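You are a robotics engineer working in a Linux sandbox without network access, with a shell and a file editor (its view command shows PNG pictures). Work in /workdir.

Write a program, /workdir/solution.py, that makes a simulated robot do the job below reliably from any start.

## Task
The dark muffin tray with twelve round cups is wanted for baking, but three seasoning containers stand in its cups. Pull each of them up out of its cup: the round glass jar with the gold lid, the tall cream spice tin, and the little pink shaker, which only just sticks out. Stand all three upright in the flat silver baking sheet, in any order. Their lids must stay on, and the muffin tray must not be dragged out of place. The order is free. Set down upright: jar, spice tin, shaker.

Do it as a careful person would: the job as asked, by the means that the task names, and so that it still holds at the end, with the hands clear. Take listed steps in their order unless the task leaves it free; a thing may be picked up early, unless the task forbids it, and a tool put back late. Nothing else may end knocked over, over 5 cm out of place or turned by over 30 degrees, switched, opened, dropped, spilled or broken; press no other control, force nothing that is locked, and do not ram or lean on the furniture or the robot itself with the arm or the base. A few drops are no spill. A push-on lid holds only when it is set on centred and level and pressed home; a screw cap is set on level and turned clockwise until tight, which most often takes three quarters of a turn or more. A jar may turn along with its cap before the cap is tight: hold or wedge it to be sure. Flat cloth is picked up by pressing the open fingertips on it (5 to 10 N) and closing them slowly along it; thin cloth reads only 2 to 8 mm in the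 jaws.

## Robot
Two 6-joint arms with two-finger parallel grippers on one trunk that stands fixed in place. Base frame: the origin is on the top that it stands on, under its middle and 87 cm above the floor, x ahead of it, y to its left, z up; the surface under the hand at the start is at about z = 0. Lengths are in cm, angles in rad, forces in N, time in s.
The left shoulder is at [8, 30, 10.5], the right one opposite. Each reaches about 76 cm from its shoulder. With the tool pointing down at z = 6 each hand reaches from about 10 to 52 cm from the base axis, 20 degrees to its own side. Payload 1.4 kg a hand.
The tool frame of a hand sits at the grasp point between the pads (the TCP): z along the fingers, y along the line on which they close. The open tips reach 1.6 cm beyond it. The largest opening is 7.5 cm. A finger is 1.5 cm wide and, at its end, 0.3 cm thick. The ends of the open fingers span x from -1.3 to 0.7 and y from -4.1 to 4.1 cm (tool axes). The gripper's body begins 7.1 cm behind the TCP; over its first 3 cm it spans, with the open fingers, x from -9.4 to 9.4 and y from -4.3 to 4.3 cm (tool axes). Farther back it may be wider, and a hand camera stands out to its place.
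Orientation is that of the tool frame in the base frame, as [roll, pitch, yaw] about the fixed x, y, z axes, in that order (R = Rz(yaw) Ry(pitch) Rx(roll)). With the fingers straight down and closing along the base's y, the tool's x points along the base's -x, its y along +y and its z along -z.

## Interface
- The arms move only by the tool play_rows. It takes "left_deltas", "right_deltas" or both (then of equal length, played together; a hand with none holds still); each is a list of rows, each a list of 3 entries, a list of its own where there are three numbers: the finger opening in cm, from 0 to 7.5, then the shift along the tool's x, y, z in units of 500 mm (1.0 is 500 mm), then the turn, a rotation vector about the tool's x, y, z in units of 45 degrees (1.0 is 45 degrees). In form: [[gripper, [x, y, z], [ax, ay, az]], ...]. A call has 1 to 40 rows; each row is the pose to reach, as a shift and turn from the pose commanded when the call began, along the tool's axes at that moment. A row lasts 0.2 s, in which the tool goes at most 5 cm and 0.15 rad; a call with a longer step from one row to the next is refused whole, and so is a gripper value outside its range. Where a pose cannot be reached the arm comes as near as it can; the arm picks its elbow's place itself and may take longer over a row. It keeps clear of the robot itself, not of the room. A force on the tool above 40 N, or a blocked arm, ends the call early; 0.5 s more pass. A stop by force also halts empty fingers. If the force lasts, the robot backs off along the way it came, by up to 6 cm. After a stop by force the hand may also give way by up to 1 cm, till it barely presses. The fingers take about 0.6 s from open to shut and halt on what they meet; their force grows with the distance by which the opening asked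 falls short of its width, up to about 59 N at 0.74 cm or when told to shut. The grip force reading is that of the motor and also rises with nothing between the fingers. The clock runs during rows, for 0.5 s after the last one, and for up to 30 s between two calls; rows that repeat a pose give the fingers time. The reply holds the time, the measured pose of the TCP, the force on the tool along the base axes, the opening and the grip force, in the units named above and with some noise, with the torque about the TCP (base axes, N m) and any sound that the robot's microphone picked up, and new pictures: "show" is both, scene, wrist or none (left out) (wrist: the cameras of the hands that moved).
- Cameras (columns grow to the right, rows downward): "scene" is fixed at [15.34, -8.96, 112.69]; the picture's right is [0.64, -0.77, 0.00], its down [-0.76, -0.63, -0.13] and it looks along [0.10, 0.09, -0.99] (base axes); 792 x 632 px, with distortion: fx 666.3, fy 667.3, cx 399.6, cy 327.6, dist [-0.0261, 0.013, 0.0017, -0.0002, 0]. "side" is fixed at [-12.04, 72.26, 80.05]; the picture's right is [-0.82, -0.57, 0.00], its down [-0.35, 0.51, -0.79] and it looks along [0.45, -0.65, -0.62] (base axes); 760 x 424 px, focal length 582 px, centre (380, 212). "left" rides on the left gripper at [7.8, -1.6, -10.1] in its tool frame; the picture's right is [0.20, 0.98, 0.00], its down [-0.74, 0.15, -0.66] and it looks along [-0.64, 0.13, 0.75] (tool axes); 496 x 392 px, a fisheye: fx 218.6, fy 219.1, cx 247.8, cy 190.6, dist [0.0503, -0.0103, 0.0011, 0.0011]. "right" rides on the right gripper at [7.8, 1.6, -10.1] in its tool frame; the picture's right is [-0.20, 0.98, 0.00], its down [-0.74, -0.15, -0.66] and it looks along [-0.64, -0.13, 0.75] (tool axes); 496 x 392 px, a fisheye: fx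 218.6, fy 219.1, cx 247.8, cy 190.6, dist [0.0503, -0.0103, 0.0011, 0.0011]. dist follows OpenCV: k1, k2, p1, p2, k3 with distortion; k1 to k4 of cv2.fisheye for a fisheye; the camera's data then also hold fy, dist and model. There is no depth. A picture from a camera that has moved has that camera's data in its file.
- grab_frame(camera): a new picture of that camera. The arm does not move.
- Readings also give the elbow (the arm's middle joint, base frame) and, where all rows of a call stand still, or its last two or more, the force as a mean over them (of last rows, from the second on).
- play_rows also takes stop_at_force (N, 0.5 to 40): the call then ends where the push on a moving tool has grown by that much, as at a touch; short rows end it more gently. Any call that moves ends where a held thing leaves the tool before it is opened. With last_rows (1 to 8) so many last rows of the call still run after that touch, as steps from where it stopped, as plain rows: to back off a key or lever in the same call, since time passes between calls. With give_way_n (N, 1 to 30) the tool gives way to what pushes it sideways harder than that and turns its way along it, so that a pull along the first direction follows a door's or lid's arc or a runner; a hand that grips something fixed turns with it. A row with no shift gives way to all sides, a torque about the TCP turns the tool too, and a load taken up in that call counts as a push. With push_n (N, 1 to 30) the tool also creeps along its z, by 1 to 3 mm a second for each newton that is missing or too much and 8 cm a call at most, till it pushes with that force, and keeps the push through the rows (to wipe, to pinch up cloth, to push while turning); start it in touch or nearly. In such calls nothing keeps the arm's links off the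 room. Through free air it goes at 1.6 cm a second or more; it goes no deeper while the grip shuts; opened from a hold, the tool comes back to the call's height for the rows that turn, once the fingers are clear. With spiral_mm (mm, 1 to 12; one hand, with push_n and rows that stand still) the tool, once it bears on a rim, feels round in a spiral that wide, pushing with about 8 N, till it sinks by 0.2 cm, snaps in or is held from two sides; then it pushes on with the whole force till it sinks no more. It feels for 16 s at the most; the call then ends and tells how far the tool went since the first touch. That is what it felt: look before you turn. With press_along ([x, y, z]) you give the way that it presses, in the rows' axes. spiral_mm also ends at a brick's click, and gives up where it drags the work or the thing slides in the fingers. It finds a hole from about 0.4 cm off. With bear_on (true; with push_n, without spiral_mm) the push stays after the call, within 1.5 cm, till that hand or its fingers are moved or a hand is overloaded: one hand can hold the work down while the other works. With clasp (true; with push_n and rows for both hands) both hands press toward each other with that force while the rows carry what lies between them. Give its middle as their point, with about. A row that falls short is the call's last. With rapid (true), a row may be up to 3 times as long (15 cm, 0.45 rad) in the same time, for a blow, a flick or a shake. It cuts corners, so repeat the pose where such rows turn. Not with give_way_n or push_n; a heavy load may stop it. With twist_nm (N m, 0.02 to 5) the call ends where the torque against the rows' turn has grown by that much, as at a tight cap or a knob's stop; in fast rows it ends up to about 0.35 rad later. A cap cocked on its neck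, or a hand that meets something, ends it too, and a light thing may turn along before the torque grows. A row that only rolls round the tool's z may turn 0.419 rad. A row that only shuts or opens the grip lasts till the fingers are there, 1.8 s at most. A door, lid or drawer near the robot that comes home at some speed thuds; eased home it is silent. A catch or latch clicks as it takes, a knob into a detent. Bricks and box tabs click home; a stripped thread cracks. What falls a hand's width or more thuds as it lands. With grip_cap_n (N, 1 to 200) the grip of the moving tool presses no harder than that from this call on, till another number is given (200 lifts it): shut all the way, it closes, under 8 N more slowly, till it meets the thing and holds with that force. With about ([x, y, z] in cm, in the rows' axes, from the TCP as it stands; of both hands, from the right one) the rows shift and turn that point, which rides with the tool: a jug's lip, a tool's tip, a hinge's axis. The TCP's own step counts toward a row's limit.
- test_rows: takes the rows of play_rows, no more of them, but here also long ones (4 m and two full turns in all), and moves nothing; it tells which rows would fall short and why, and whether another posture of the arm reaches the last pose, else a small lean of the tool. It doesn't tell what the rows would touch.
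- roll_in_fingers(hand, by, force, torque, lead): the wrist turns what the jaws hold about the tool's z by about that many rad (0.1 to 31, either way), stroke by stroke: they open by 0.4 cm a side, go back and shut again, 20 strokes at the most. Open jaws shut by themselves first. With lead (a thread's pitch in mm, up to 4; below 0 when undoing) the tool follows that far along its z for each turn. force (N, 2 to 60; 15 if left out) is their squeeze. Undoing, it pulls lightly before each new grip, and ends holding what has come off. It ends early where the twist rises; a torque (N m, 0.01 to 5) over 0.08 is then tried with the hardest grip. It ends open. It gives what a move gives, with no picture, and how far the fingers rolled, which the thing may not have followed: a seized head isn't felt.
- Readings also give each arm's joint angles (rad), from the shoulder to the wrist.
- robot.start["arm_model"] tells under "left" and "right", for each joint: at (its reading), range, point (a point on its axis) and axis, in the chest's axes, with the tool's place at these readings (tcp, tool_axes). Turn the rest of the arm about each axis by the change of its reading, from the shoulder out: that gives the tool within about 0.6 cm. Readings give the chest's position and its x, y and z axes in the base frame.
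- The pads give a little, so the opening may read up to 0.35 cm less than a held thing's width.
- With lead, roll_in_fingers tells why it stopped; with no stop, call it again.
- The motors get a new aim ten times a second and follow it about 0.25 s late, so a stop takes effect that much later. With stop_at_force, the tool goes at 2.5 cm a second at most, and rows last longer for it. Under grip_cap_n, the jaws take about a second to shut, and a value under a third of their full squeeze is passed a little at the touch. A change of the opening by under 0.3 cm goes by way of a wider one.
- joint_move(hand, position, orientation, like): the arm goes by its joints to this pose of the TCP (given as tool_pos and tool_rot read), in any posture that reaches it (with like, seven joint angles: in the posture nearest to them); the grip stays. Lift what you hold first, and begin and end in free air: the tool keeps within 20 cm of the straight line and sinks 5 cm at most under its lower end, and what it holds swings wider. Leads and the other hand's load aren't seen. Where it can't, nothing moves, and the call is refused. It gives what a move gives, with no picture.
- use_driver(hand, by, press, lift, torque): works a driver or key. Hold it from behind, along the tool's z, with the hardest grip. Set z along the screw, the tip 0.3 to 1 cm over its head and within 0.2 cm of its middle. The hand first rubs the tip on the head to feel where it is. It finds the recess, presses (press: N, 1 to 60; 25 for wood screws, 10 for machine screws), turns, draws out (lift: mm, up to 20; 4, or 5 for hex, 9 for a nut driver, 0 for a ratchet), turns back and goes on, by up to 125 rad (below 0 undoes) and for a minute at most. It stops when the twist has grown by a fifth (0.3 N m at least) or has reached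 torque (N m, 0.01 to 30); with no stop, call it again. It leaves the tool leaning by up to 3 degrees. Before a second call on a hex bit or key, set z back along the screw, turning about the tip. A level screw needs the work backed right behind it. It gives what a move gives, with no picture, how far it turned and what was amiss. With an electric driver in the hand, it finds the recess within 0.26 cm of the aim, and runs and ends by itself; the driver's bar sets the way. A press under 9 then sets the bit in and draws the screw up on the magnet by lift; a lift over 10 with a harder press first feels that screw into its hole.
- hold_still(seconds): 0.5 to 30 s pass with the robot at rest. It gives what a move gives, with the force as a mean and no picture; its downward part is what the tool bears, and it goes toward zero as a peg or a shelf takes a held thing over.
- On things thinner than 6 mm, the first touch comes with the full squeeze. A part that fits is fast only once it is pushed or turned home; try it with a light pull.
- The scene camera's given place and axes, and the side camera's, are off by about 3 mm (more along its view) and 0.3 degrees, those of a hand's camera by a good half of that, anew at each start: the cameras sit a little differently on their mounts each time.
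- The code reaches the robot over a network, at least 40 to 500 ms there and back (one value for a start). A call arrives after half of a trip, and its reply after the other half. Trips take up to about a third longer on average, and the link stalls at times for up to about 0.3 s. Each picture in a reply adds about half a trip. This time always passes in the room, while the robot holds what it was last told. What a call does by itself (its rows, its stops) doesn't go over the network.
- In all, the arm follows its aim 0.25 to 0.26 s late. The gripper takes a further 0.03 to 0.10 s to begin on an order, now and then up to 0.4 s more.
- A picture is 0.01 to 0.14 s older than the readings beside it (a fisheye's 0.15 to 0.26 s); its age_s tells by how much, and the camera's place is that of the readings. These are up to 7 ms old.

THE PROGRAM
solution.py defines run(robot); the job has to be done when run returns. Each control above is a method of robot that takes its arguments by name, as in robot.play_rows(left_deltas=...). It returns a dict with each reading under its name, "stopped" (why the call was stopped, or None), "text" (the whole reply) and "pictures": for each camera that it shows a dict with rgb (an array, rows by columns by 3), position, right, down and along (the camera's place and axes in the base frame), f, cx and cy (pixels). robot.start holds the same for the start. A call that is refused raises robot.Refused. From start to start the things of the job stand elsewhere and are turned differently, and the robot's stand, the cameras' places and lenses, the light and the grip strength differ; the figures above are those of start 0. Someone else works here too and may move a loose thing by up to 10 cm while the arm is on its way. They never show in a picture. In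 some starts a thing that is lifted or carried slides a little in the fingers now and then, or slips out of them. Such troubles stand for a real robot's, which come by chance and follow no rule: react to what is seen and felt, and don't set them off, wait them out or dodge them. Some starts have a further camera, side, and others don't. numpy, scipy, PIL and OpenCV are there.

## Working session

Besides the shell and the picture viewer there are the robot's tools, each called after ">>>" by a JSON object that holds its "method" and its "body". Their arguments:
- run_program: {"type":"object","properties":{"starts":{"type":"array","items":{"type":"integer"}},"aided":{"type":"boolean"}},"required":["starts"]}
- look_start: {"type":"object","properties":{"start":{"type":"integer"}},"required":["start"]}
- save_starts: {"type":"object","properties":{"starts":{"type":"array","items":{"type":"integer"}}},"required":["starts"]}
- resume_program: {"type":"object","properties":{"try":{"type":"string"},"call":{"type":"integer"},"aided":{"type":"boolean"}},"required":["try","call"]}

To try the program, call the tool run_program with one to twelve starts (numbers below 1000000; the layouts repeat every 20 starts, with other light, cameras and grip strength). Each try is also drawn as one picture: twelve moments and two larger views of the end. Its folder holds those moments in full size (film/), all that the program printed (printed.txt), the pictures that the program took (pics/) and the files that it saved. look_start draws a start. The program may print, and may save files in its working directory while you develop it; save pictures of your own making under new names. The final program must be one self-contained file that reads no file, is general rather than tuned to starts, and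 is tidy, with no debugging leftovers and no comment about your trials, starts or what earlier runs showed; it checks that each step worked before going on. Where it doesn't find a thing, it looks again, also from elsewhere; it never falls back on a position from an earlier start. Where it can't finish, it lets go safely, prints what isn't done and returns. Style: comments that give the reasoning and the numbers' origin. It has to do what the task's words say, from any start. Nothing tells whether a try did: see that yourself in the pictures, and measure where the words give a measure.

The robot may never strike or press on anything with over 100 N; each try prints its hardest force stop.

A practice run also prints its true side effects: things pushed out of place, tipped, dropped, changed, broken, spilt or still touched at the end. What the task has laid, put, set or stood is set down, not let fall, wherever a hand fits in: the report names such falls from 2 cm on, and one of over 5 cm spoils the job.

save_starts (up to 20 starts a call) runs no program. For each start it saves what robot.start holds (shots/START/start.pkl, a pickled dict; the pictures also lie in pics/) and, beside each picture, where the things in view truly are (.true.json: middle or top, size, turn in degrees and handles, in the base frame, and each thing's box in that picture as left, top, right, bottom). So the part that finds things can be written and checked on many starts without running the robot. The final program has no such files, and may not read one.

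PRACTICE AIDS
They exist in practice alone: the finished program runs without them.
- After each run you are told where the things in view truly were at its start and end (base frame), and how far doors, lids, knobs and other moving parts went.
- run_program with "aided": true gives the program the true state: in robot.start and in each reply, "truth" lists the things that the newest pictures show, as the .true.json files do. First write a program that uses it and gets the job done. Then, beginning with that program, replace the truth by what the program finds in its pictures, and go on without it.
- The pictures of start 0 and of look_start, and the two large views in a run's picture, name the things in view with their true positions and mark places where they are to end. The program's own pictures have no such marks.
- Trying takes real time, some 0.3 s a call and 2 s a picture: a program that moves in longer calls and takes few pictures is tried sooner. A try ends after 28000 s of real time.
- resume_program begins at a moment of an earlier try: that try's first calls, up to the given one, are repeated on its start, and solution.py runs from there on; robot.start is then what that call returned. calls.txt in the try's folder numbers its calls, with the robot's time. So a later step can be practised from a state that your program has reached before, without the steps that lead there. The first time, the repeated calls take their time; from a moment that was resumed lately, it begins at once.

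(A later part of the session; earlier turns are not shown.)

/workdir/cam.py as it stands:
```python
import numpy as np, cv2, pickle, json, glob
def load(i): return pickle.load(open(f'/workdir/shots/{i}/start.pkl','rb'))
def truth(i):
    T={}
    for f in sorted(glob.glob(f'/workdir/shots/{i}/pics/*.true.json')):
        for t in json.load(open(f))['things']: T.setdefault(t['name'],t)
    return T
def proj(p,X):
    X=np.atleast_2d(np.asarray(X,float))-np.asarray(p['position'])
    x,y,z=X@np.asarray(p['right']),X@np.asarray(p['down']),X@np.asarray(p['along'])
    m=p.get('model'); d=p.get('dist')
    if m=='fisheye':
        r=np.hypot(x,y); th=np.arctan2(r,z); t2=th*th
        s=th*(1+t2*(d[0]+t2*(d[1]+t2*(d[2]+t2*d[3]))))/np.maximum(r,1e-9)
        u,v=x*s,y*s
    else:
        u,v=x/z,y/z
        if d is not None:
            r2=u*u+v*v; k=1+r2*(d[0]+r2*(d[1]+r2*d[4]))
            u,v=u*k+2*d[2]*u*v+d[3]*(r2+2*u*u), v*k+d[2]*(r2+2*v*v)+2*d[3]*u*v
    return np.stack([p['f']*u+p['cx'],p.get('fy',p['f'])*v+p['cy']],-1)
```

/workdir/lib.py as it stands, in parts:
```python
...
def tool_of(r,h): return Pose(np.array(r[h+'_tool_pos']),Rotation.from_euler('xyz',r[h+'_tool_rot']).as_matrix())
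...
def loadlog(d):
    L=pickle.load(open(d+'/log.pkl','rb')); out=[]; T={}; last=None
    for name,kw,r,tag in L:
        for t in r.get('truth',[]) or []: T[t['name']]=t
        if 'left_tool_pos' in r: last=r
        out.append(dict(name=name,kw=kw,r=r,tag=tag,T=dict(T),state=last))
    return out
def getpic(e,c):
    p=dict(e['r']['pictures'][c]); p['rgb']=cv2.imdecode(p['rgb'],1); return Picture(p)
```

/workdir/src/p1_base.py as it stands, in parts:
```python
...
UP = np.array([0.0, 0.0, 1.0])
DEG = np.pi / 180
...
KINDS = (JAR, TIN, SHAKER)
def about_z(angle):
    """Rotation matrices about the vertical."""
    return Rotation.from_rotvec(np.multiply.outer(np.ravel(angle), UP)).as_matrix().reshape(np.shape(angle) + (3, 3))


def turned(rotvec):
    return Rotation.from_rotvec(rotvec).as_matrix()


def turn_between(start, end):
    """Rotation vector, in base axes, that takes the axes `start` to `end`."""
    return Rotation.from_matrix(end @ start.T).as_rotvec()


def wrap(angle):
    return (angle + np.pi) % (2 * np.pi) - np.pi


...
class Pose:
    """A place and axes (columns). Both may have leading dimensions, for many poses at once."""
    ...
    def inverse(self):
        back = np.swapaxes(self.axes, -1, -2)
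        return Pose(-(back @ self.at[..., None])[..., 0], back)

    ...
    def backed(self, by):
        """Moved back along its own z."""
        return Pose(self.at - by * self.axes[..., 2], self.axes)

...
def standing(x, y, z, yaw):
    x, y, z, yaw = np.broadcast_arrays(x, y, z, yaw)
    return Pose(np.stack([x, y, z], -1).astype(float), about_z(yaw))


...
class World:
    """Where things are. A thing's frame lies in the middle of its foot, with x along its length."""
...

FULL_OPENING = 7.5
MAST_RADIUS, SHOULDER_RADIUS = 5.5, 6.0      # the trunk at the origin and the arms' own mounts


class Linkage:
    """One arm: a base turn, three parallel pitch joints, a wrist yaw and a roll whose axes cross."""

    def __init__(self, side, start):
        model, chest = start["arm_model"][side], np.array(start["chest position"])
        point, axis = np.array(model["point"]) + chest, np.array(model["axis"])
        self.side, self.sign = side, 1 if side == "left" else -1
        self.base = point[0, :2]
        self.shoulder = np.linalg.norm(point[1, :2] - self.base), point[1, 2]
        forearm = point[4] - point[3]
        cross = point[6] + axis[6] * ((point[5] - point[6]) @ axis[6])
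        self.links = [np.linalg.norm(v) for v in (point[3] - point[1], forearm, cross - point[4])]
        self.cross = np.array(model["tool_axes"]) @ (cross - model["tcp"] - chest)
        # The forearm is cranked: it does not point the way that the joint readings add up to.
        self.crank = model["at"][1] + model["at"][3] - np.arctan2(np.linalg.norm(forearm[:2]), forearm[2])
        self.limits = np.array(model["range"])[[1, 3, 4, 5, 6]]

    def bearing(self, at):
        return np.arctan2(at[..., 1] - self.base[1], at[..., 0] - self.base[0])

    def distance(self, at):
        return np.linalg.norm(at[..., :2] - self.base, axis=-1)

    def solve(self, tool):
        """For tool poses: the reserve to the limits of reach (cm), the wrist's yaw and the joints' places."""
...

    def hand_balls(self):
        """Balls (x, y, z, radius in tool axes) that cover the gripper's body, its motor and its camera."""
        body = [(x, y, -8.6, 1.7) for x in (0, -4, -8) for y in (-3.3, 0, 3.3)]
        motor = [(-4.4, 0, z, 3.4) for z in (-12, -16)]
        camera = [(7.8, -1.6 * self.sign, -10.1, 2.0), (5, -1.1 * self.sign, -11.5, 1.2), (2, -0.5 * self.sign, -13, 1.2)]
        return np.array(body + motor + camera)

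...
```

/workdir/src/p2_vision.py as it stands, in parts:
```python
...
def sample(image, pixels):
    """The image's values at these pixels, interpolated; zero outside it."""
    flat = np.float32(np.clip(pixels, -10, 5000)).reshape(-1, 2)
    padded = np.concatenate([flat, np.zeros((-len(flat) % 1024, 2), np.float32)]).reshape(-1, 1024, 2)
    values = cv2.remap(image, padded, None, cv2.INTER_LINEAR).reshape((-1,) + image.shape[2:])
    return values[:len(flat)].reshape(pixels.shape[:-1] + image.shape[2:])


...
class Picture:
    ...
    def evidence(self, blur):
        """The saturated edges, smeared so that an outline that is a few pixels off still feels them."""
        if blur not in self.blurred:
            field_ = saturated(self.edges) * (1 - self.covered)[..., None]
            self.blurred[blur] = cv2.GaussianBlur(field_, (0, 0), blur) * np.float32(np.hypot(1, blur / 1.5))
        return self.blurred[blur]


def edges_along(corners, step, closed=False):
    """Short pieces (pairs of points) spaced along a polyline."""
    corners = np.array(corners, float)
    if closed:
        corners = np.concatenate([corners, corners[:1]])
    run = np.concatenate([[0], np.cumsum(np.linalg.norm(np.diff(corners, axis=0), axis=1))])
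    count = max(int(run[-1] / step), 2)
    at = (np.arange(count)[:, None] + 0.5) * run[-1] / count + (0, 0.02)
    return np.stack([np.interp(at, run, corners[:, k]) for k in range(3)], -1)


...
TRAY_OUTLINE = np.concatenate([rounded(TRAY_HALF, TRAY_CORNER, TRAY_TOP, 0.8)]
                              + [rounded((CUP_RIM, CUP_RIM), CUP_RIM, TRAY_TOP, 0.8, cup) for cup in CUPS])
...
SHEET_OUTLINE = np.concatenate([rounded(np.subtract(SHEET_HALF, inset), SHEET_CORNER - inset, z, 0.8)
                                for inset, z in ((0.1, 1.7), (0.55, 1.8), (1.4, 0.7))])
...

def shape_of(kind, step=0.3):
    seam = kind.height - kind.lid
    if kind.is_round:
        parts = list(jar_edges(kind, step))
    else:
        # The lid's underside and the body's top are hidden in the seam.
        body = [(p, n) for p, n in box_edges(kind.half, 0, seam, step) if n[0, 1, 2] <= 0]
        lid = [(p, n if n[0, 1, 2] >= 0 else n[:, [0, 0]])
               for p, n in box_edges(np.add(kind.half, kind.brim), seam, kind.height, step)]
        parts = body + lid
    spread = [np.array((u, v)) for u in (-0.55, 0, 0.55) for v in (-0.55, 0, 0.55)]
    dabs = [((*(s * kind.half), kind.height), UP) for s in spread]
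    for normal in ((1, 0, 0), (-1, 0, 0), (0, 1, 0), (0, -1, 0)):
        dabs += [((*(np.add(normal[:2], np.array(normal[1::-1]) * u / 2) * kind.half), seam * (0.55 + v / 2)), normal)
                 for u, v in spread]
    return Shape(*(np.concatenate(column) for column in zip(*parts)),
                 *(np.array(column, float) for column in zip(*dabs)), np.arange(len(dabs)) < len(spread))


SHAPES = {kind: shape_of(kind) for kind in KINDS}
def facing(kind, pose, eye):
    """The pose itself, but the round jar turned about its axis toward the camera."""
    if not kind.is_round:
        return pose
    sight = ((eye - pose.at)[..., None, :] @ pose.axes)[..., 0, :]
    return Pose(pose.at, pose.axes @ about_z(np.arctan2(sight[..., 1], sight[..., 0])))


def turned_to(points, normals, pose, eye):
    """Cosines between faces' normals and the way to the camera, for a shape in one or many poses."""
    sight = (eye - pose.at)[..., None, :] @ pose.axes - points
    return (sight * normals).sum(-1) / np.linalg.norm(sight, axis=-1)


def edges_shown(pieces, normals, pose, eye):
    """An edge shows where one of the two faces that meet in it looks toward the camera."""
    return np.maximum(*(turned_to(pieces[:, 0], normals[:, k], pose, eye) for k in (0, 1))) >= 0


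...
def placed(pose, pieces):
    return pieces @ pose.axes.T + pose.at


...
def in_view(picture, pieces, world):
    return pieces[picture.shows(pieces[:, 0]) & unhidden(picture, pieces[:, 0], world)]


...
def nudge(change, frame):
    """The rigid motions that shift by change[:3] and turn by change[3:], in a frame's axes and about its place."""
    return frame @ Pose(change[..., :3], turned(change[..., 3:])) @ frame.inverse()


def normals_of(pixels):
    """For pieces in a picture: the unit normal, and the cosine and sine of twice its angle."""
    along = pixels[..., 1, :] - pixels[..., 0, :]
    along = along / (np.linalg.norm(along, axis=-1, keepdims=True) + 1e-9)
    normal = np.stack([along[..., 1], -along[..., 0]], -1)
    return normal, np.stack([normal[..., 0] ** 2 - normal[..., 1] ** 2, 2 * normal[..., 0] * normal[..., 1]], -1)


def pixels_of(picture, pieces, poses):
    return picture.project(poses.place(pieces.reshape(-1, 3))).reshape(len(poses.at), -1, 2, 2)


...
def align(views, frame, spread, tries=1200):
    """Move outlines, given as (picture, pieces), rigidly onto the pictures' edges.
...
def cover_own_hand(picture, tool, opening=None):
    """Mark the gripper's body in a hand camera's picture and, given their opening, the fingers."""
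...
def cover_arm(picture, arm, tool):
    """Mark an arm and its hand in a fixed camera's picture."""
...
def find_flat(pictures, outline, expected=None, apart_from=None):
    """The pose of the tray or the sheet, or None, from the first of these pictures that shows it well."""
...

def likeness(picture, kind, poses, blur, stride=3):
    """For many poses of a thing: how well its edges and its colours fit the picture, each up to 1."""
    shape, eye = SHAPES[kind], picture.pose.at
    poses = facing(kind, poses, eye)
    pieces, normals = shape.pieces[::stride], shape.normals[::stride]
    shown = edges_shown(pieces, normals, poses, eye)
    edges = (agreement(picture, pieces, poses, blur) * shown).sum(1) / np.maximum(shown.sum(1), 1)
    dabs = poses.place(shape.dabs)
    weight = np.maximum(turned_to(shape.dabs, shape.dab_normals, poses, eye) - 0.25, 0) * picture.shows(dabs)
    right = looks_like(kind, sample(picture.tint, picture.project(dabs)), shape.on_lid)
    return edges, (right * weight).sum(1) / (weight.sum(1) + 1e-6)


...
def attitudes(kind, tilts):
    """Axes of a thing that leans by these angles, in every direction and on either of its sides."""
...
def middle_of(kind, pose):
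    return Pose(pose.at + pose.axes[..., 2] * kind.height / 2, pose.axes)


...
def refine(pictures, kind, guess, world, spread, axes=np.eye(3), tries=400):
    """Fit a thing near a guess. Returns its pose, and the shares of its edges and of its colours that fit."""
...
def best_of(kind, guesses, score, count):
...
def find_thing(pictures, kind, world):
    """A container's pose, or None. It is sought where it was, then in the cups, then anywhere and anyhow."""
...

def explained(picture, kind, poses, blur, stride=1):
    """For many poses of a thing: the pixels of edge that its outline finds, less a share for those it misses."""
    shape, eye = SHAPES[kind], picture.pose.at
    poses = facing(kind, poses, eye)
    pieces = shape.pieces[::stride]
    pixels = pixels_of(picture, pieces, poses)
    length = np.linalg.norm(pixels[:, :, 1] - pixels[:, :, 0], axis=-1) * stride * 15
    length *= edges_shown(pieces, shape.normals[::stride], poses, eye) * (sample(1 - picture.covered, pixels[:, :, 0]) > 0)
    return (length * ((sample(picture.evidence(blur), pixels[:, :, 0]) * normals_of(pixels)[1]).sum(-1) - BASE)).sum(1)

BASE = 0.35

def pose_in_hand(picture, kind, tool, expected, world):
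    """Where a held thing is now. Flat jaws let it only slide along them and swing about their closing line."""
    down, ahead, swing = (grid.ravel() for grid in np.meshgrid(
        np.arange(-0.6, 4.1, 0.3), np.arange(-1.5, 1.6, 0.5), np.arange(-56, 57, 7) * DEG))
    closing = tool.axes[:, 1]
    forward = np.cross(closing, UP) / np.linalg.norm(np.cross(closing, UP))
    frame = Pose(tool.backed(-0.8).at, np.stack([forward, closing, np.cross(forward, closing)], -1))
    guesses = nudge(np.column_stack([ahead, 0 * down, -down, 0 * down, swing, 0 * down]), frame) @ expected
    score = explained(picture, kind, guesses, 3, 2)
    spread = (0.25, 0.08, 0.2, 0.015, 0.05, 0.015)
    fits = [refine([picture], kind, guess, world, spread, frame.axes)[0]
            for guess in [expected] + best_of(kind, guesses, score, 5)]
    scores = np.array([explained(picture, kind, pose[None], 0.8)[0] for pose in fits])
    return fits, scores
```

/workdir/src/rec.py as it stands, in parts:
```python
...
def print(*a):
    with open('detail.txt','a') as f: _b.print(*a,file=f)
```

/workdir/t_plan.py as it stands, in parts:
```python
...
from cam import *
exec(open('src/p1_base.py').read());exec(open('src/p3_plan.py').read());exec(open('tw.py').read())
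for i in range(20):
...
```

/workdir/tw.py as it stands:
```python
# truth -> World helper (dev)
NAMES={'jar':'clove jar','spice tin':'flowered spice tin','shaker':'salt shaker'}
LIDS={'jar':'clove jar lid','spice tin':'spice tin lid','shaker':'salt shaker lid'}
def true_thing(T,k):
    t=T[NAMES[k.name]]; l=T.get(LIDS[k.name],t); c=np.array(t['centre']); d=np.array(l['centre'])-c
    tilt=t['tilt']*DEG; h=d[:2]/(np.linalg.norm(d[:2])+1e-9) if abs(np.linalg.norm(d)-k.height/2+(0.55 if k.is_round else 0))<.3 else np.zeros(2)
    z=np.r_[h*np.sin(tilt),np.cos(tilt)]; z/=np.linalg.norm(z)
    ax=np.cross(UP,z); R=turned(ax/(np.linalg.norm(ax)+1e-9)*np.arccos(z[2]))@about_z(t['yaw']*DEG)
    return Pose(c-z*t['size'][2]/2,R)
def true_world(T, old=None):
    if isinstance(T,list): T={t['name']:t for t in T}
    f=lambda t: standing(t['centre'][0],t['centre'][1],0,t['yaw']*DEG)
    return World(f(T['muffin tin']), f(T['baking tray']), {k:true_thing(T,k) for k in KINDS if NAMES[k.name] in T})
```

View /workdir/v/a.png

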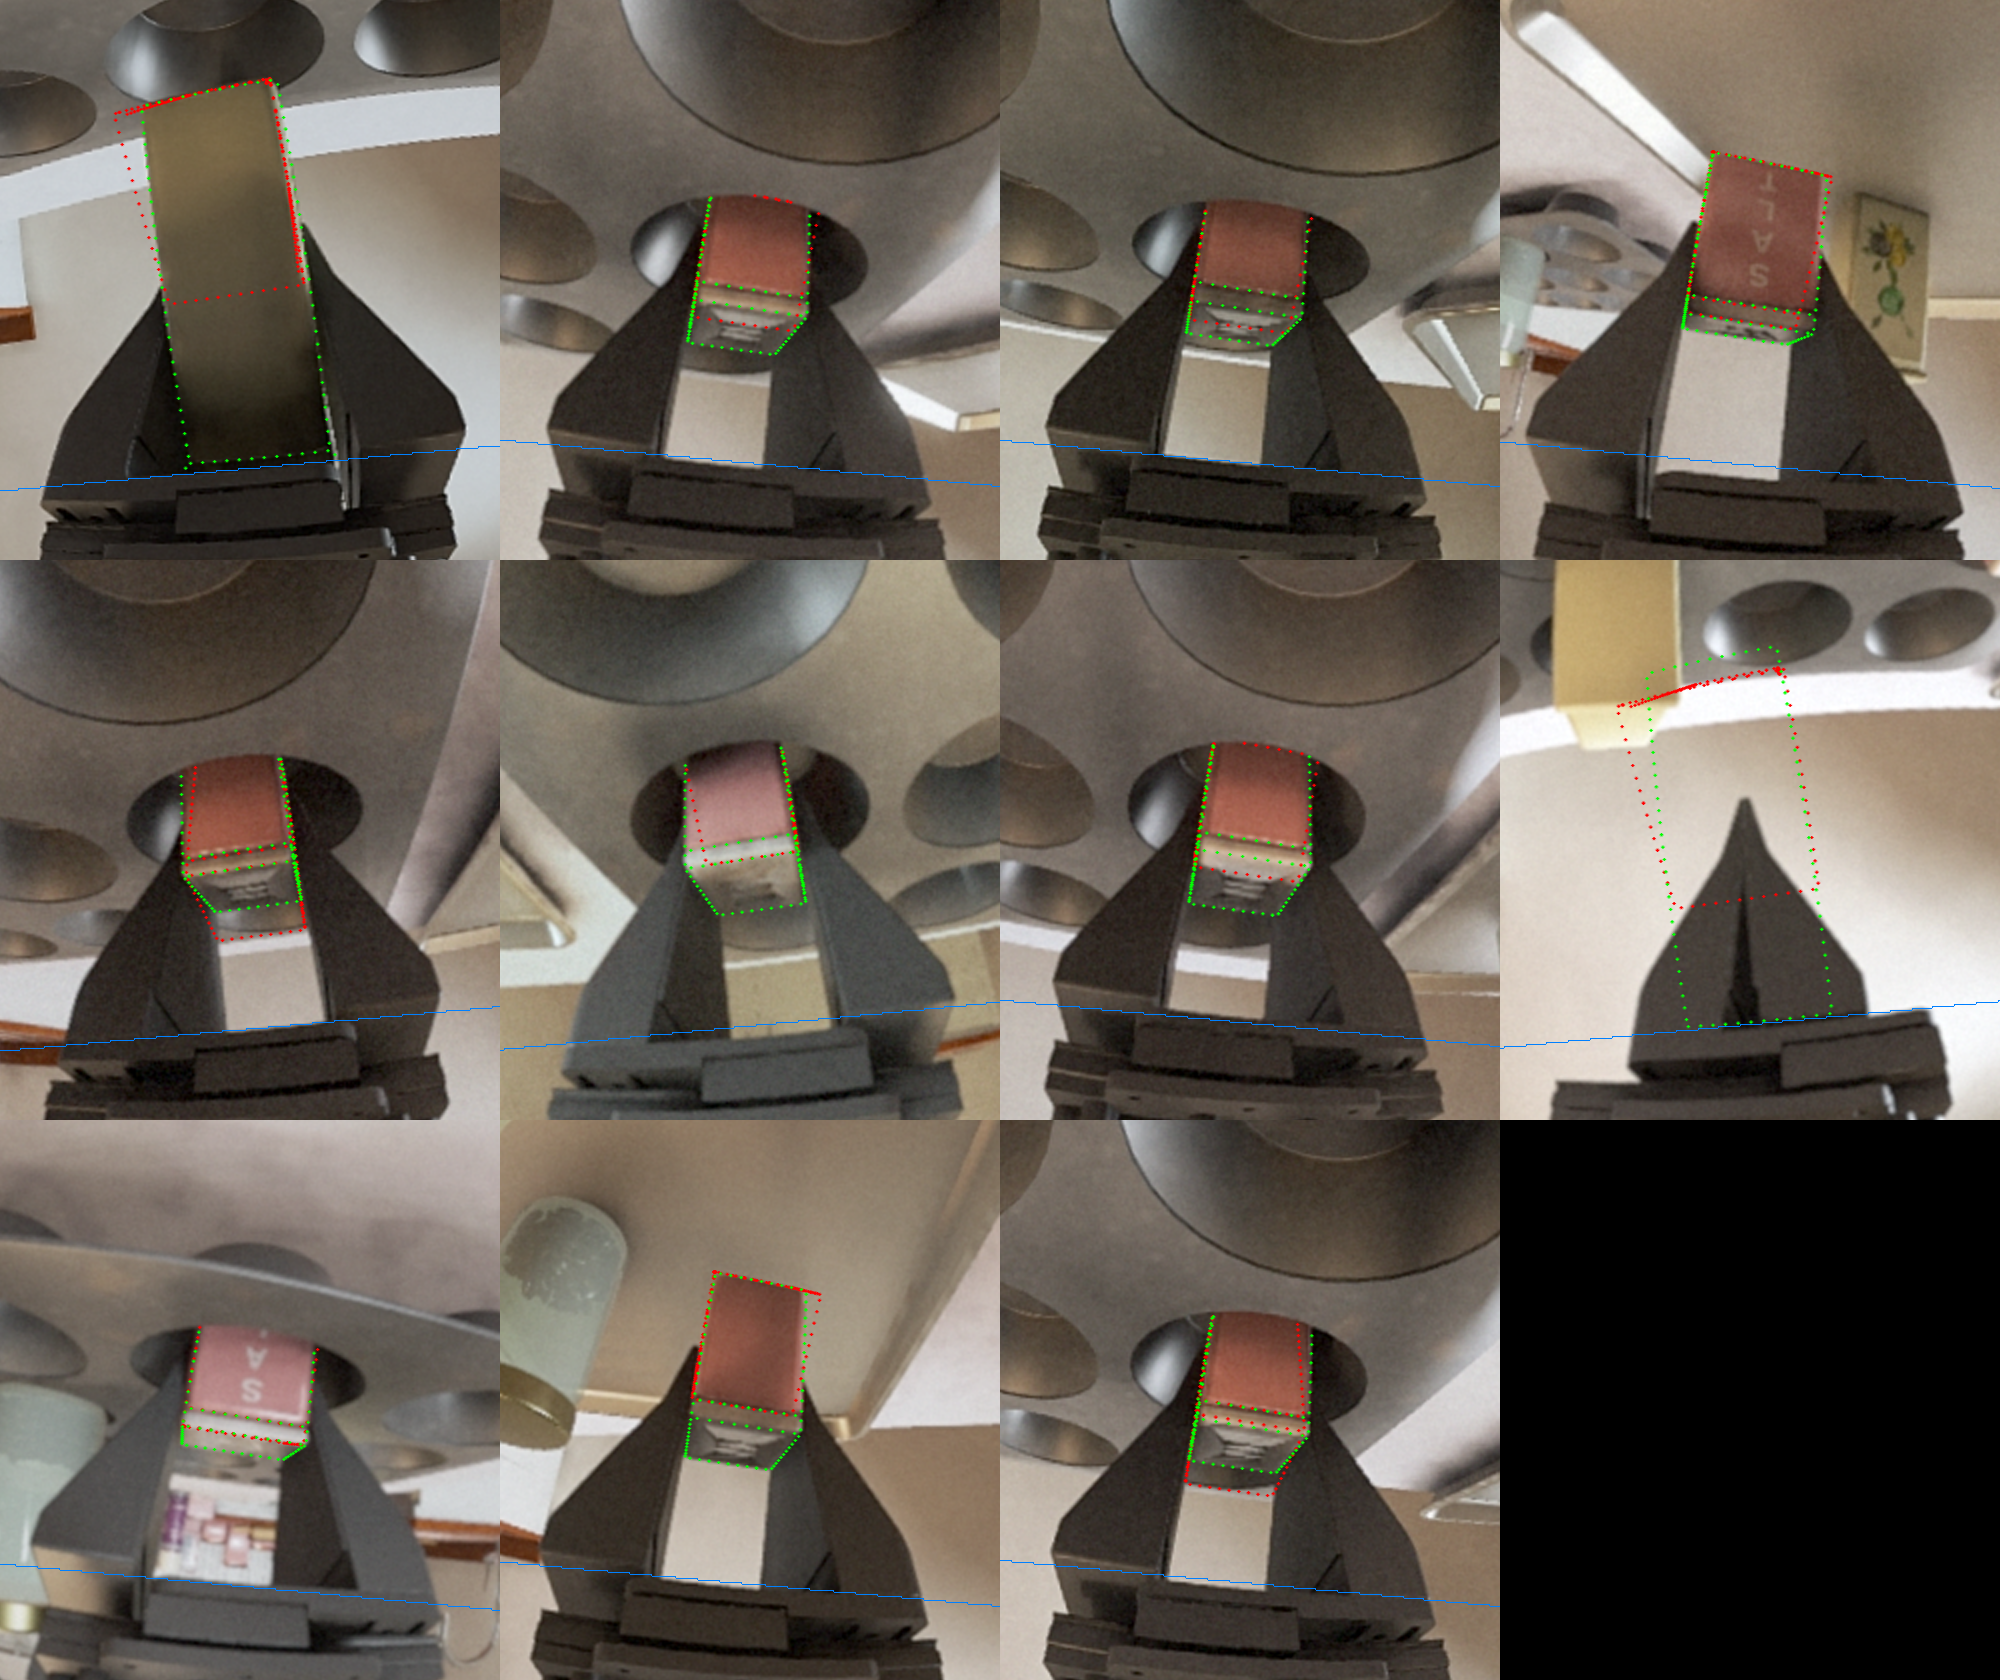

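```bash
cd /workdir; python3 - <<'EOF'
s=open('src/p2_vision.py').read()
a=s.index('def explained')
new='''def pose_in_hand(picture, kind, tool, expected, world):
    """Where a held thing is now. Flat jaws let it only slide along them and swing about their closing line."""
    down, ahead, swing = (grid.ravel() for grid in np.meshgrid(
        np.arange(-0.6, 4.6, 0.3), np.arange(-1.5, 1.6, 0.5), np.arange(-56, 57, 7) * DEG))
    closing = tool.axes[:, 1]
    forward = np.cross(closing, UP) / np.linalg.norm(np.cross(closing, UP))
    frame = Pose(tool.backed(-PINCH).at, np.stack([forward, closing, np.cross(forward, closing)], -1))
    guesses = nudge(np.column_stack([ahead, 0 * down, -down, 0 * down, swing, 0 * down]), frame) @ expected
    guesses = best_of(kind, guesses, explained(picture, kind, guesses, 3, 2), 6)
    spread = (0.25, 0.08, 0.2, 0.015, 0.05, 0.015)
    fits = [refine([picture], kind, guess, world, spread, frame.axes)[0] for guess in [expected] + guesses]
    scores = np.array([explained(picture, kind, pose[None], 0.8)[0] - 40 * np.linalg.norm(turn_between(expected.axes, pose.axes))
                       for pose in fits])
    # An outline explains some 200 pixels of edge where it fits, and next to none after a slide.
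    scores[0] += 70
    return fits[scores.argmax()]
'''
s=s[:a]+new
a=s.index('def likeness')
s=s[:a]+'''def explained(picture, kind, poses, blur, stride=1):
    """For many poses of a thing: the pixels of edge that its outline finds, less a share of its length."""
    shape, eye = SHAPES[kind], picture.pose.at
    poses, pieces = facing(kind, poses, eye), shape.pieces[::stride]
    pixels = pixels_of(picture, pieces, poses)
    length = np.linalg.norm(pixels[:, :, 1] - pixels[:, :, 0], axis=-1) * stride * EDGE_STEP / PIECE
    length *= edges_shown(pieces, shape.normals[::stride], poses, eye) * (sample(1 - picture.covered, pixels[:, :, 0]) > 0)
    return (length * ((sample(picture.evidence(blur), pixels[:, :, 0]) * normals_of(pixels)[1]).sum(-1) - 0.35)).sum(1)


'''+s[a:]
s=s.replace('''    """An edge shows where one of the two faces that meet in it looks toward the camera."""
    return np.maximum(*(turned_to(pieces[:, 0], normals[:, k], pose, eye) for k in (0, 1))) >= 0''','''    """An edge shows where a face that ends in it looks toward the camera. A face that is seen
    almost edge-on counts as turned away, or its two edges would both claim one line in the picture."""
    cosines = np.maximum(*(turned_to(pieces[:, 0], normals[:, k], pose, eye) for k in (0, 1)))
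    return (cosines > 0.08) | ~normals.any((1, 2))''')
s=s.replace("def shape_of(kind, step=0.3):","def shape_of(kind, step=EDGE_STEP):")
s=s.replace("+ (0, 0.02)","+ (0, PIECE)")
s=s.replace('''def edges_along(''','''PIECE = 0.02         # a piece of edge is two points this close: a place and a direction
EDGE_STEP = 0.3      # from piece to piece, on a container


def edges_along(''')
open('src/p2_vision.py','w').write(s)

s=open('src/p1_base.py').read()
s=s.replace('''FULL_OPENING = 7.5
''','''FULL_OPENING = 7.5
PINCH = 0.9      # the pads press hardest near their tips, this far beyond the TCP
''')
s=s.replace('''        self.limits = np.array(model["range"])[[1, 3, 4, 5, 6]]
''','''        self.limits = np.array(model["range"])[[1, 3, 4, 5, 6]]
        # The readings err as if each joint's zero were off by a degree or two, and besides by small
        # shifts of the base and of the tool. These twelve numbers are learnt from the hand's camera.
        self.offsets = np.zeros(12)
        self.doubt = np.diag(np.square([1.7 * DEG] * 6 + [0.7, 0.7, 0.15] + [0.2] * 3))
        self.home = self.joint_motions(tool_reading(start, side))[:3]
''')
s=s.replace('''class Linkage:''','''def tool_reading(reply, side):
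    return Pose(np.array(reply[f"{side}_tool_pos"]), Rotation.from_euler("xyz", reply[f"{side}_tool_rot"]).as_matrix())


class Linkage:''')
s=s.replace('''    def hand_balls(self):''','''    def joint_motions(self, tool):
        """The tool's shift and turn (rows) for a small turn of each joint (columns)."""
        shoulder, elbow, wrist, cross = np.moveaxis(self.solve(tool)[2], -2, 0)
        across = about_z(self.bearing(cross))[..., 1]
        base = 0 * cross + np.append(self.base, 0)
        axes = np.stack([0 * cross + UP, across, across, across, np.cross(across, cross - wrist) / self.links[2],
                         tool.axes[..., 2]], -2)
        levers = tool.at[..., None, :] - np.stack([base, shoulder, elbow, wrist, cross, cross], -2)
        return np.swapaxes(np.concatenate([np.cross(axes, levers), axes], -1), -1, -2)

    def error_terms(self, tool):
        """How the tool's error depends on the offsets. Its place reads about true where the arm starts."""
        terms = np.zeros(tool.at.shape[:-1] + (6, 12))
        terms[..., :6] = self.joint_motions(tool)
        terms[..., :3, :6] -= self.home
        terms[..., :3, 6:9], terms[..., :3, 9:] = np.eye(3), tool.axes
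        return terms

    def corrected(self, tool, near, sign):
        error = sign * self.error_terms(near) @ self.offsets
        return Pose(tool.at + error[..., :3], turned(error[..., 3:]) @ tool.axes)

    def as_true(self, read):
        return self.corrected(read, read, 1)

    def as_read(self, true):
        return self.corrected(true, self.corrected(true, true, -1), -1)

    def learn(self, read, error, information):
        """A Kalman update by the error that is left at this pose, as the hand's camera has measured it."""
        # Sag and friction add about a millimetre and a third of a degree from one pose to the next.
        self.doubt = self.doubt + np.diag(np.square([0.2 * DEG] * 6 + [0.1] * 6))
        terms = self.error_terms(read)
        self.doubt = np.linalg.inv(np.linalg.inv(self.doubt) + terms.T @ information @ terms)
        self.offsets = self.offsets + self.doubt @ terms.T @ information @ error

    def hand_balls(self):''')
s=s.replace('''def turned(rotvec):
    return Rotation.from_rotvec(rotvec).as_matrix()''','''def turned(rotvec):
    return Rotation.from_rotvec(np.reshape(rotvec, (-1, 3))).as_matrix().reshape(np.shape(rotvec) + (3,))''')
s=s.replace('''    return Rotation.from_rotvec(np.multiply.outer(np.ravel(angle), UP)).as_matrix().reshape(np.shape(angle) + (3, 3))''','''    cos, sin = np.cos(angle), np.sin(angle)
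    return np.stack([cos, -sin, 0 * cos, sin, cos, 0 * cos, 0 * cos, 0 * cos, 0 * cos + 1], -1).reshape(np.shape(angle) + (3, 3))''')
open('src/p1_base.py','w').write(s)
EOF
cat > t_pre.py <<'EOF'
from lib import *
np.set_printoptions(suppress=True,linewidth=200)
for d in sorted(glob.glob(sys.argv[1])):
    L=loadlog(d); arms={h:Linkage(h,L[0]['r']) for h in ('left','right')}; w=None
    for e in L:
        if e['name']!='grab_frame' or e['kw']['camera']=='side': continue
        h=e['kw']['camera']; tw=true_world(e['T'])
        if h=='scene':
            if e['tag'] not in ('survey','pre'): continue
            sc=getpic(e,h)
            for a in arms.values(): cover_arm(sc,a,a.as_true(tool_of(e['state'],a.side)))
            if w is None:
                tr=find_flat([sc],TRAY_OUTLINE,tw.tray); w=World(tr,find_flat([sc],SHEET_OUTLINE,None,tr))
                for k in KINDS: w.things[k]=find_thing([sc],k,w)
                M=tr@tw.tray.inverse()
            continue
        if e['tag'] not in('pre','mid'): continue
        a=arms[h]; read=tool_of(e['state'],h); tool=a.as_true(read)
        pic=getpic(e,h); cover_own_hand(pic,read,e['state'][h+'_opening']); cam=read.inverse()@pic.pose; pic.pose=tool@cam
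        k=min(KINDS,key=lambda k:np.linalg.norm(tw.things[k].at[:2]-tool.backed(-10 if e['tag']=='pre' else -5).at[:2]))
        H=a.error_terms(read); spread=np.sqrt(np.diag(H@a.doubt@H.T))+[.2,.2,.2,.01,.01,.01]
        m=align([(pic,in_view(pic,placed(w.tray,TRAY_OUTLINE),w))],Pose(tool.at,np.eye(3)),spread)
        true=m.motion.inverse()@tool; err=np.r_[true.at-tool.at,turn_between(tool.axes,true.axes)]
        a.learn(read,err,m.information); t2=a.as_true(read); pic.pose=t2@cam
        if e['tag']=='pre': print('\n%-7s %-3s %s'%(d[9:],k.name[:3],h[0]),end='')
        t=M@tw.things[k]; f=lambda p:'%s %d %d'%(np.round((middle_of(k,p).at-middle_of(k,t).at)@about_z(tool.yaw+np.pi),1),np.arccos(min(1,p.axes[:,2]@t.axes[:,2]))/DEG,0 if k.is_round else abs(wrap(2*(p.yaw-t.yaw)))/2/DEG)
        p,s,c=refine([sc,pic],k,w.things[k],w,(.3,.3,.1,.03,.03,.06)); w.things[k]=p
        print(' | e%.1f/%.1f s%.2f r%.2f %s s%.2f c%.2f'%(np.linalg.norm(err[:3]),np.linalg.norm(err[3:])/DEG,m.support,np.linalg.norm(t2.at-true.at),f(p),s,c),end='')
        if e['tag']=='mid': w.things[k]=standing(100,100,0,0)
EOF
time python3 t_pre.py 'runs/00[34]*'
```

```text
start0  sha l | e1.1/5.0 s0.75 r0.02 [0. 0. 0.] 0 0 s0.81 c0.87 | e0.2/0.2 s0.80 r0.01 [ 0.  -0.   0.1] 0 0 s0.76 c0.84
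start0  jar l | e0.6/0.3 s0.78 r0.07 [-0.2 -0.  -0. ] 1 0 s0.67 c1.00 | e0.2/0.4 s0.79 r0.03 [-0.1  0.  -0. ] 0 0 s0.72 c1.00
start0  spi r | e1.4/3.3 s0.90 r0.01 [0.1 0.1 0.1] 0 0 s0.78 c0.62 | e0.2/0.2 s0.93 r0.01 [0.1 0.1 0.2] 0 0 s0.77 c0.66
start1  jar l | e1.4/3.9 s0.78 r0.02 [-0.1  0.  -0.1] 0 0 s0.66 c1.00 | e0.1/0.3 s0.81 r0.01 [-0.   0.  -0.1] 1 0 s0.67 c1.00
start1  sha l | e0.3/0.6 s0.87 r0.02 [0.1 0.1 0. ] 0 0 s0.84 c0.84 | e0.1/0.3 s0.80 r0.02 [0.1 0.  0.1] 0 1 s0.88 c0.77
start1  spi l | e0.7/0.5 s0.88 r0.05 [ 0.1  0.  -0.1] 0 0 s0.56 c0.67 | e0.4/0.6 s0.89 r0.05 [-0.1  0.1  0. ] 2 0 s0.61 c0.57
start10 spi l | e2.3/4.6 s0.92 r0.04 [0.2 0.  0.1] 0 0 s0.81 c0.53 | e0.2/0.2 s0.90 r0.02 [ 0.1 -0.   0.2] 0 0 s0.74 c0.55
start10 jar l | e0.6/0.5 s0.86 r0.06 [-0.1  0.  -0.1] 1 0 s0.57 c0.72 | e0.1/0.2 s0.92 r0.02 [ 0.1  0.  -0.2] 1 0 s0.61 c0.87
start10 sha l | e0.2/0.4 s0.87 r0.02 [0.1 0.  0. ] 0 0 s0.86 c0.83 | e0.1/0.1 s0.83 r0.01 [0.2 0.  0.1] 0 1 s0.85 c0.66
start11 spi r | e0.7/3.6 s0.92 r0.02 [0.2 0.1 0.1] 0 0 s0.88 c1.00 | e0.2/0.2 s0.94 r0.02 [0.1 0.1 0.1] 0 0 s0.82 c1.00
start11 sha l | e0.8/2.5 s0.76 r0.02 [0.  0.  0.1] 0 0 s0.74 c0.97 | e0.3/0.2 s0.77 r0.02 [0.  0.  0.1] 0 0 s0.78 c0.84
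start11 jar r | e0.4/0.5 s0.84 r0.05 [ 0.1 -0.1 -0.1] 0 0 s0.70 c0.54 | e0.2/0.1 s0.81 r0.01 [ 0.1 -0.  -0.1] 0 0 s0.73 c0.70
start13 spi r | e0.9/3.1 s0.89 r0.02 [0.1 0.1 0.2] 0 1 s0.77 c0.77 | e0.0/0.1 s0.95 r0.00 [0.1 0.1 0.2] 0 0 s0.79 c0.69
start13 jar l | e0.8/2.3 s0.74 r0.01 [-0.1 -0.   0. ] 0 0 s0.55 c1.00 | e0.1/0.2 s0.71 r0.01 [-0.1 -0.  -0. ] 0 0 s0.62 c1.00
start13 sha r | e0.4/0.8 s0.78 r0.05 [0.1 0.1 0. ] 0 2 s0.79 c0.92 | e0.1/0.2 s0.78 r0.01 [0.1 0.1 0.1] 0 2 s0.81 c0.89
start2  spi l | e0.5/0.7 s0.91 r0.00 [ 0.1 -0.   0.1] 0 0 s0.82 c1.00 | e0.1/0.2 s0.90 r0.01 [ 0.1 -0.   0.1] 0 0 s0.86 c1.00
start2  jar l | e0.2/0.4 s0.90 r0.02 [ 0.  -0.1 -0.2] 1 0 s0.63 c1.00 | e0.1/0.2 s0.93 r0.00 [ 0.1 -0.  -0.3] 1 0 s0.63 c1.00
start2  sha r | e0.3/1.4 s0.96 r0.01 [ 0.  -0.1  0. ] 0 0 s0.75 c0.87 | e0.0/0.2 s0.96 r0.01 [ 0.2 -0.   0.1] 0 0 s0.82 c0.76
start3  jar l | e1.6/2.5 s0.83 r0.01 [-0.1 -0.  -0. ] 1 0 s0.63 c0.91 | e0.1/0.3 s0.83 r0.04 [-0.1 -0.  -0.1] 0 0 s0.69 c0.99
start3  sha l | e0.5/1.0 s0.87 r0.03 [0.1 0.  0. ] 0 1 s0.82 c0.88 | e0.1/0.1 s0.82 r0.00 [ 0.1 -0.   0.1] 1 1 s0.88 c0.74
start3  spi l | e0.4/0.4 s0.94 r0.03 [0.3 0.1 0. ] 0 0 s0.87 c0.15 | e0.2/0.2 s0.94 r0.02 [0.3 0.1 0. ] 0 2 s0.82 c0.03
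start4  jar l | e0.8/3.3 s0.78 r0.03 [-0.1  0.  -0. ] 1 0 s0.58 c0.95 | e0.1/0.1 s0.83 r0.01 [-0.1  0.1 -0. ] 2 0 s0.65 c0.88
start4  spi r | e0.3/2.9 s0.84 r0.00 [0.1 0.1 0.2] 0 0 s0.50 c0.64 | e0.1/0.1 s0.88 r0.00 [0.1 0.1 0.2] 0 1 s0.58 c0.68
start4  sha r | e0.3/0.6 s0.71 r0.04 [0.  0.1 0.1] 1 2 s0.77 c0.83 | e0.0/0.1 s0.67 r0.00 [-0.   0.1  0.1] 1 1 s0.77 c0.67
start5  sha l | e2.7/6.1 s0.79 r0.06 [0.2 0.1 0. ] 0 0 s0.64 c0.66 | e0.3/0.2 s0.77 r0.02 [0.2 0.  0.1] 0 0 s0.83 c0.53
start5  jar l | e0.3/0.1 s0.76 r0.06 [-0.1  0.  -0.1] 0 0 s0.72 c0.96 | e0.2/0.1 s0.75 r0.03 [-0.1  0.  -0. ] 0 0 s0.74 c0.95
start5  spi r | e0.8/1.7 s0.91 r0.01 [-0.1 -0.   0.1] 0 2 s0.71 c0.37 | e0.1/0.1 s0.91 r0.01 [-0.  -0.1  0.1] 0 3 s0.72 c0.36
start6  jar l | e1.1/4.0 s0.76 r0.03 [ 0.   0.1 -0.1] 0 0 s0.67 c0.99 | e0.1/0.2 s0.77 r0.02 [ 0.   0.1 -0.1] 0 0 s0.63 c1.00
start6  spi r | e0.5/1.6 s0.84 r0.01 [0.1 0.1 0. ] 1 0 s0.64 c0.61 | e0.2/0.2 s0.90 r0.01 [0.1 0.1 0.1] 1 1 s0.65 c0.65
start6  sha l | e0.2/0.6 s0.85 r0.03 [-0.   0.1  0.1] 0 0 s0.90 c0.79 | e0.1/0.2 s0.79 r0.01 [-0.1  0.   0.1] 0 2 s0.89 c0.76
start7  jar l | e1.4/1.1 s0.80 r0.03 [-0.1  0.   0. ] 1 0 s0.68 c0.96 | e0.1/0.1 s0.81 r0.01 [-0.   0.  -0.1] 0 0 s0.77 c1.00
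start7  spi r | e1.5/3.9 s0.84 r0.01 [-0.1  0.1  0.1] 1 0 s0.57 c0.51 | e0.1/0.1 s0.90 r0.01 [-0.1 -0.   0.1] 1 1 s0.60 c0.61
start7  sha l | e0.3/0.6 s0.87 r0.02 [0.1 0.  0. ] 0 0 s0.76 c0.79 | e0.0/0.1 s0.77 r0.00 [0.2 0.1 0. ] 0 0 s0.84 c0.76
start8  spi r | e1.5/4.4 s0.88 r0.00 [-0.   0.1  0.1] 1 0 s0.65 c0.62 | e0.2/0.2 s0.88 r0.02 [-0.1  0.1  0.1] 1 1 s0.63 c0.30
start8  jar l | e1.0/2.5 s0.85 r0.01 [-0.1  0.   0.1] 0 0 s0.66 c0.96 | e0.2/0.4 s0.89 r0.03 [-0.1  0.1 -0.1] 0 0 s0.67 c0.96
start8  sha l | e0.3/0.5 s0.88 r0.02 [0.1 0.  0. ] 0 0 s0.88 c0.85 | e0.2/0.2 s0.75 r0.01 [0.  0.  0.1] 0 1 s0.89 c0.73
start9  jar r | e0.6/2.2 s0.95 r0.04 [-0.1  0.  -0.1] 0 0 s0.69 c1.00 | e0.2/0.3 s0.95 r0.02 [-0.1  0.  -0.1] 0 0 s0.66 c1.00
start9  sha r | e0.3/1.0 s0.99 r0.02 [0.1 0.  0. ] 0 0 s0.76 c0.88 | e0.2/0.1 s0.97 r0.01 [ 0.2 -0.   0. ] 0 0 s0.85 c0.78
start9  spi l | e1.3/2.8 s0.90 r0.01 [ 0.1 -0.   0.1] 0 0 s0.84 c1.00 | e0.1/0.3 s0.92 r0.02 [ 0.  -0.   0.2] 0 0 s0.84 c1.00
real	0m53.371s
user	0m52.782s
sys	0m0.628s
```

```bash
cd /workdir
python3 -c "
from lib import *
r=load(0); a=Linkage('left',r); print(np.round(a.limits/DEG), a.links, a.shoulder, a.base, a.cross, np.round(np.array(r['arm_model']['left']['range'])/DEG))"
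grep -n "def \|^class " src/p2_vision.py | wc -l; cat t_plan.py; grep -A12 "down" runs/004_start3/detail.txt | grep -v TRUE | head -12
```

```text
[[ -88.  118.]
 [   2.  175.]
 [ -88.   88.]
 [   2.  178.]
 [-118.  118.]] [np.float64(26.405732332203936), np.float64(25.21630623227756), np.float64(7.3985003939292735)] (np.float64(2.000024999843752), np.float64(10.5)) [ 6.02 30.01] [-4.39485798e+00 -2.84046682e-03 -1.66313231e+01] [[-148.  173.]
 [ -88.  118.]
 [   0.    0.]
 [   2.  175.]
 [ -88.   88.]
 [   2.  178.]
 [-118.  118.]]
51
import time,sys
from cam import *
exec(open('src/p1_base.py').read());exec(open('src/p3_plan.py').read());exec(open('tw.py').read())
for i in range(20):
    s=load(i); w=true_world(truth(i)); arms=[Linkage(h,s) for h in ('left','right')]
    t=time.time(); P=plan(arms,KINDS,w); t=time.time()-t
    o=[]
    for m in P:
        z=m.grasp.axes[:,2]; z2=m.release.axes[:,2]
        a=m.grasp.shifted(UP*(CLEAR_OF_TRAY-w.things[m.kind].at[2])); b=m.release.shifted(UP*(CLEAR_OF_TRAY-.4))
        r=route(m.arm,a,b,m.width,w.without(m.kind),(m.grasp.inverse()@w.things[m.kind]).place(skin(m.kind)))
        o.append('%s %s c%.1f lean%.0f hd%.0f w%.1f ->%s rise%s'%(m.kind.name[:5],m.arm.side[0],m.cost,np.arccos(-z[2])/DEG,np.arctan2(z[1],z[0])/DEG,m.width,np.round(w.sheet.local(m.spot.at)[:2]).astype(int),None if r is None else round(r.at[:,2].max()-a.at[2])))
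        w=w.with_thing(m.kind,m.spot)
    print(i,'%.1fs'%t,' | '.join(o))
  down     step  t43.6 [32.42 27.58  6.84]  F [ 1.  -1.   0.5] op 6.14 g 25.0  
  down     step  t44.8 [32.37 27.65  6.39]  F [ 0.1  0.2 -0.4] op 6.14 g 25.3  
  down     step  t46.0 [32.24 27.68  6.02]  F [ 1.6 -0.5 -1.3] op 6.14 g 24.4  
  down     step  t47.2 [32.34 27.61  5.64]  F [-0.2  0.1  0.7] op 6.14 g 25.2  
  down     step  t48.4 [32.94 27.62  5.58]  F [-1.8  0.5  6.6] op 6.14 g 24.7  
  down     step  t49.6 [33.44 27.6   5.44]  F [0.  0.7 8. ] op 6.13 g 24.7  
  down     step  t50.8 [33.51 27.49  5.33]  F [-0.6  0.5  9.9] op 6.12 g 24.0  
  open     jaws  t52.7 [32.95 27.5   4.81]  F [-1.1  0.2  0.1] op 7.5 g 0.0  
  back     go    t55.3 [26.95 26.38 12.63] err [-0.16 -0.09 -0.23] [-0.5  0.6 -0.3] F [ 1.  -0.4  0.1] op 7.5 g 0.0  
  park     go    t59.5 [10.87 57.62 24.45] err [0.01 0.06 0.45] [0.7 0.1 0.8] F [-0.3 -2.5 -3.5] op 7.5 g 0.1  
== shaker left lean 20 w 2.8
  pre      go    t65.9 [21.07  5.87 13.42] err [-0.51 -0.13  0.22] [-0.4 -0.1 -0.9] F [-0.6  1.7 -0.1] op 3.91 g 0.1  
```

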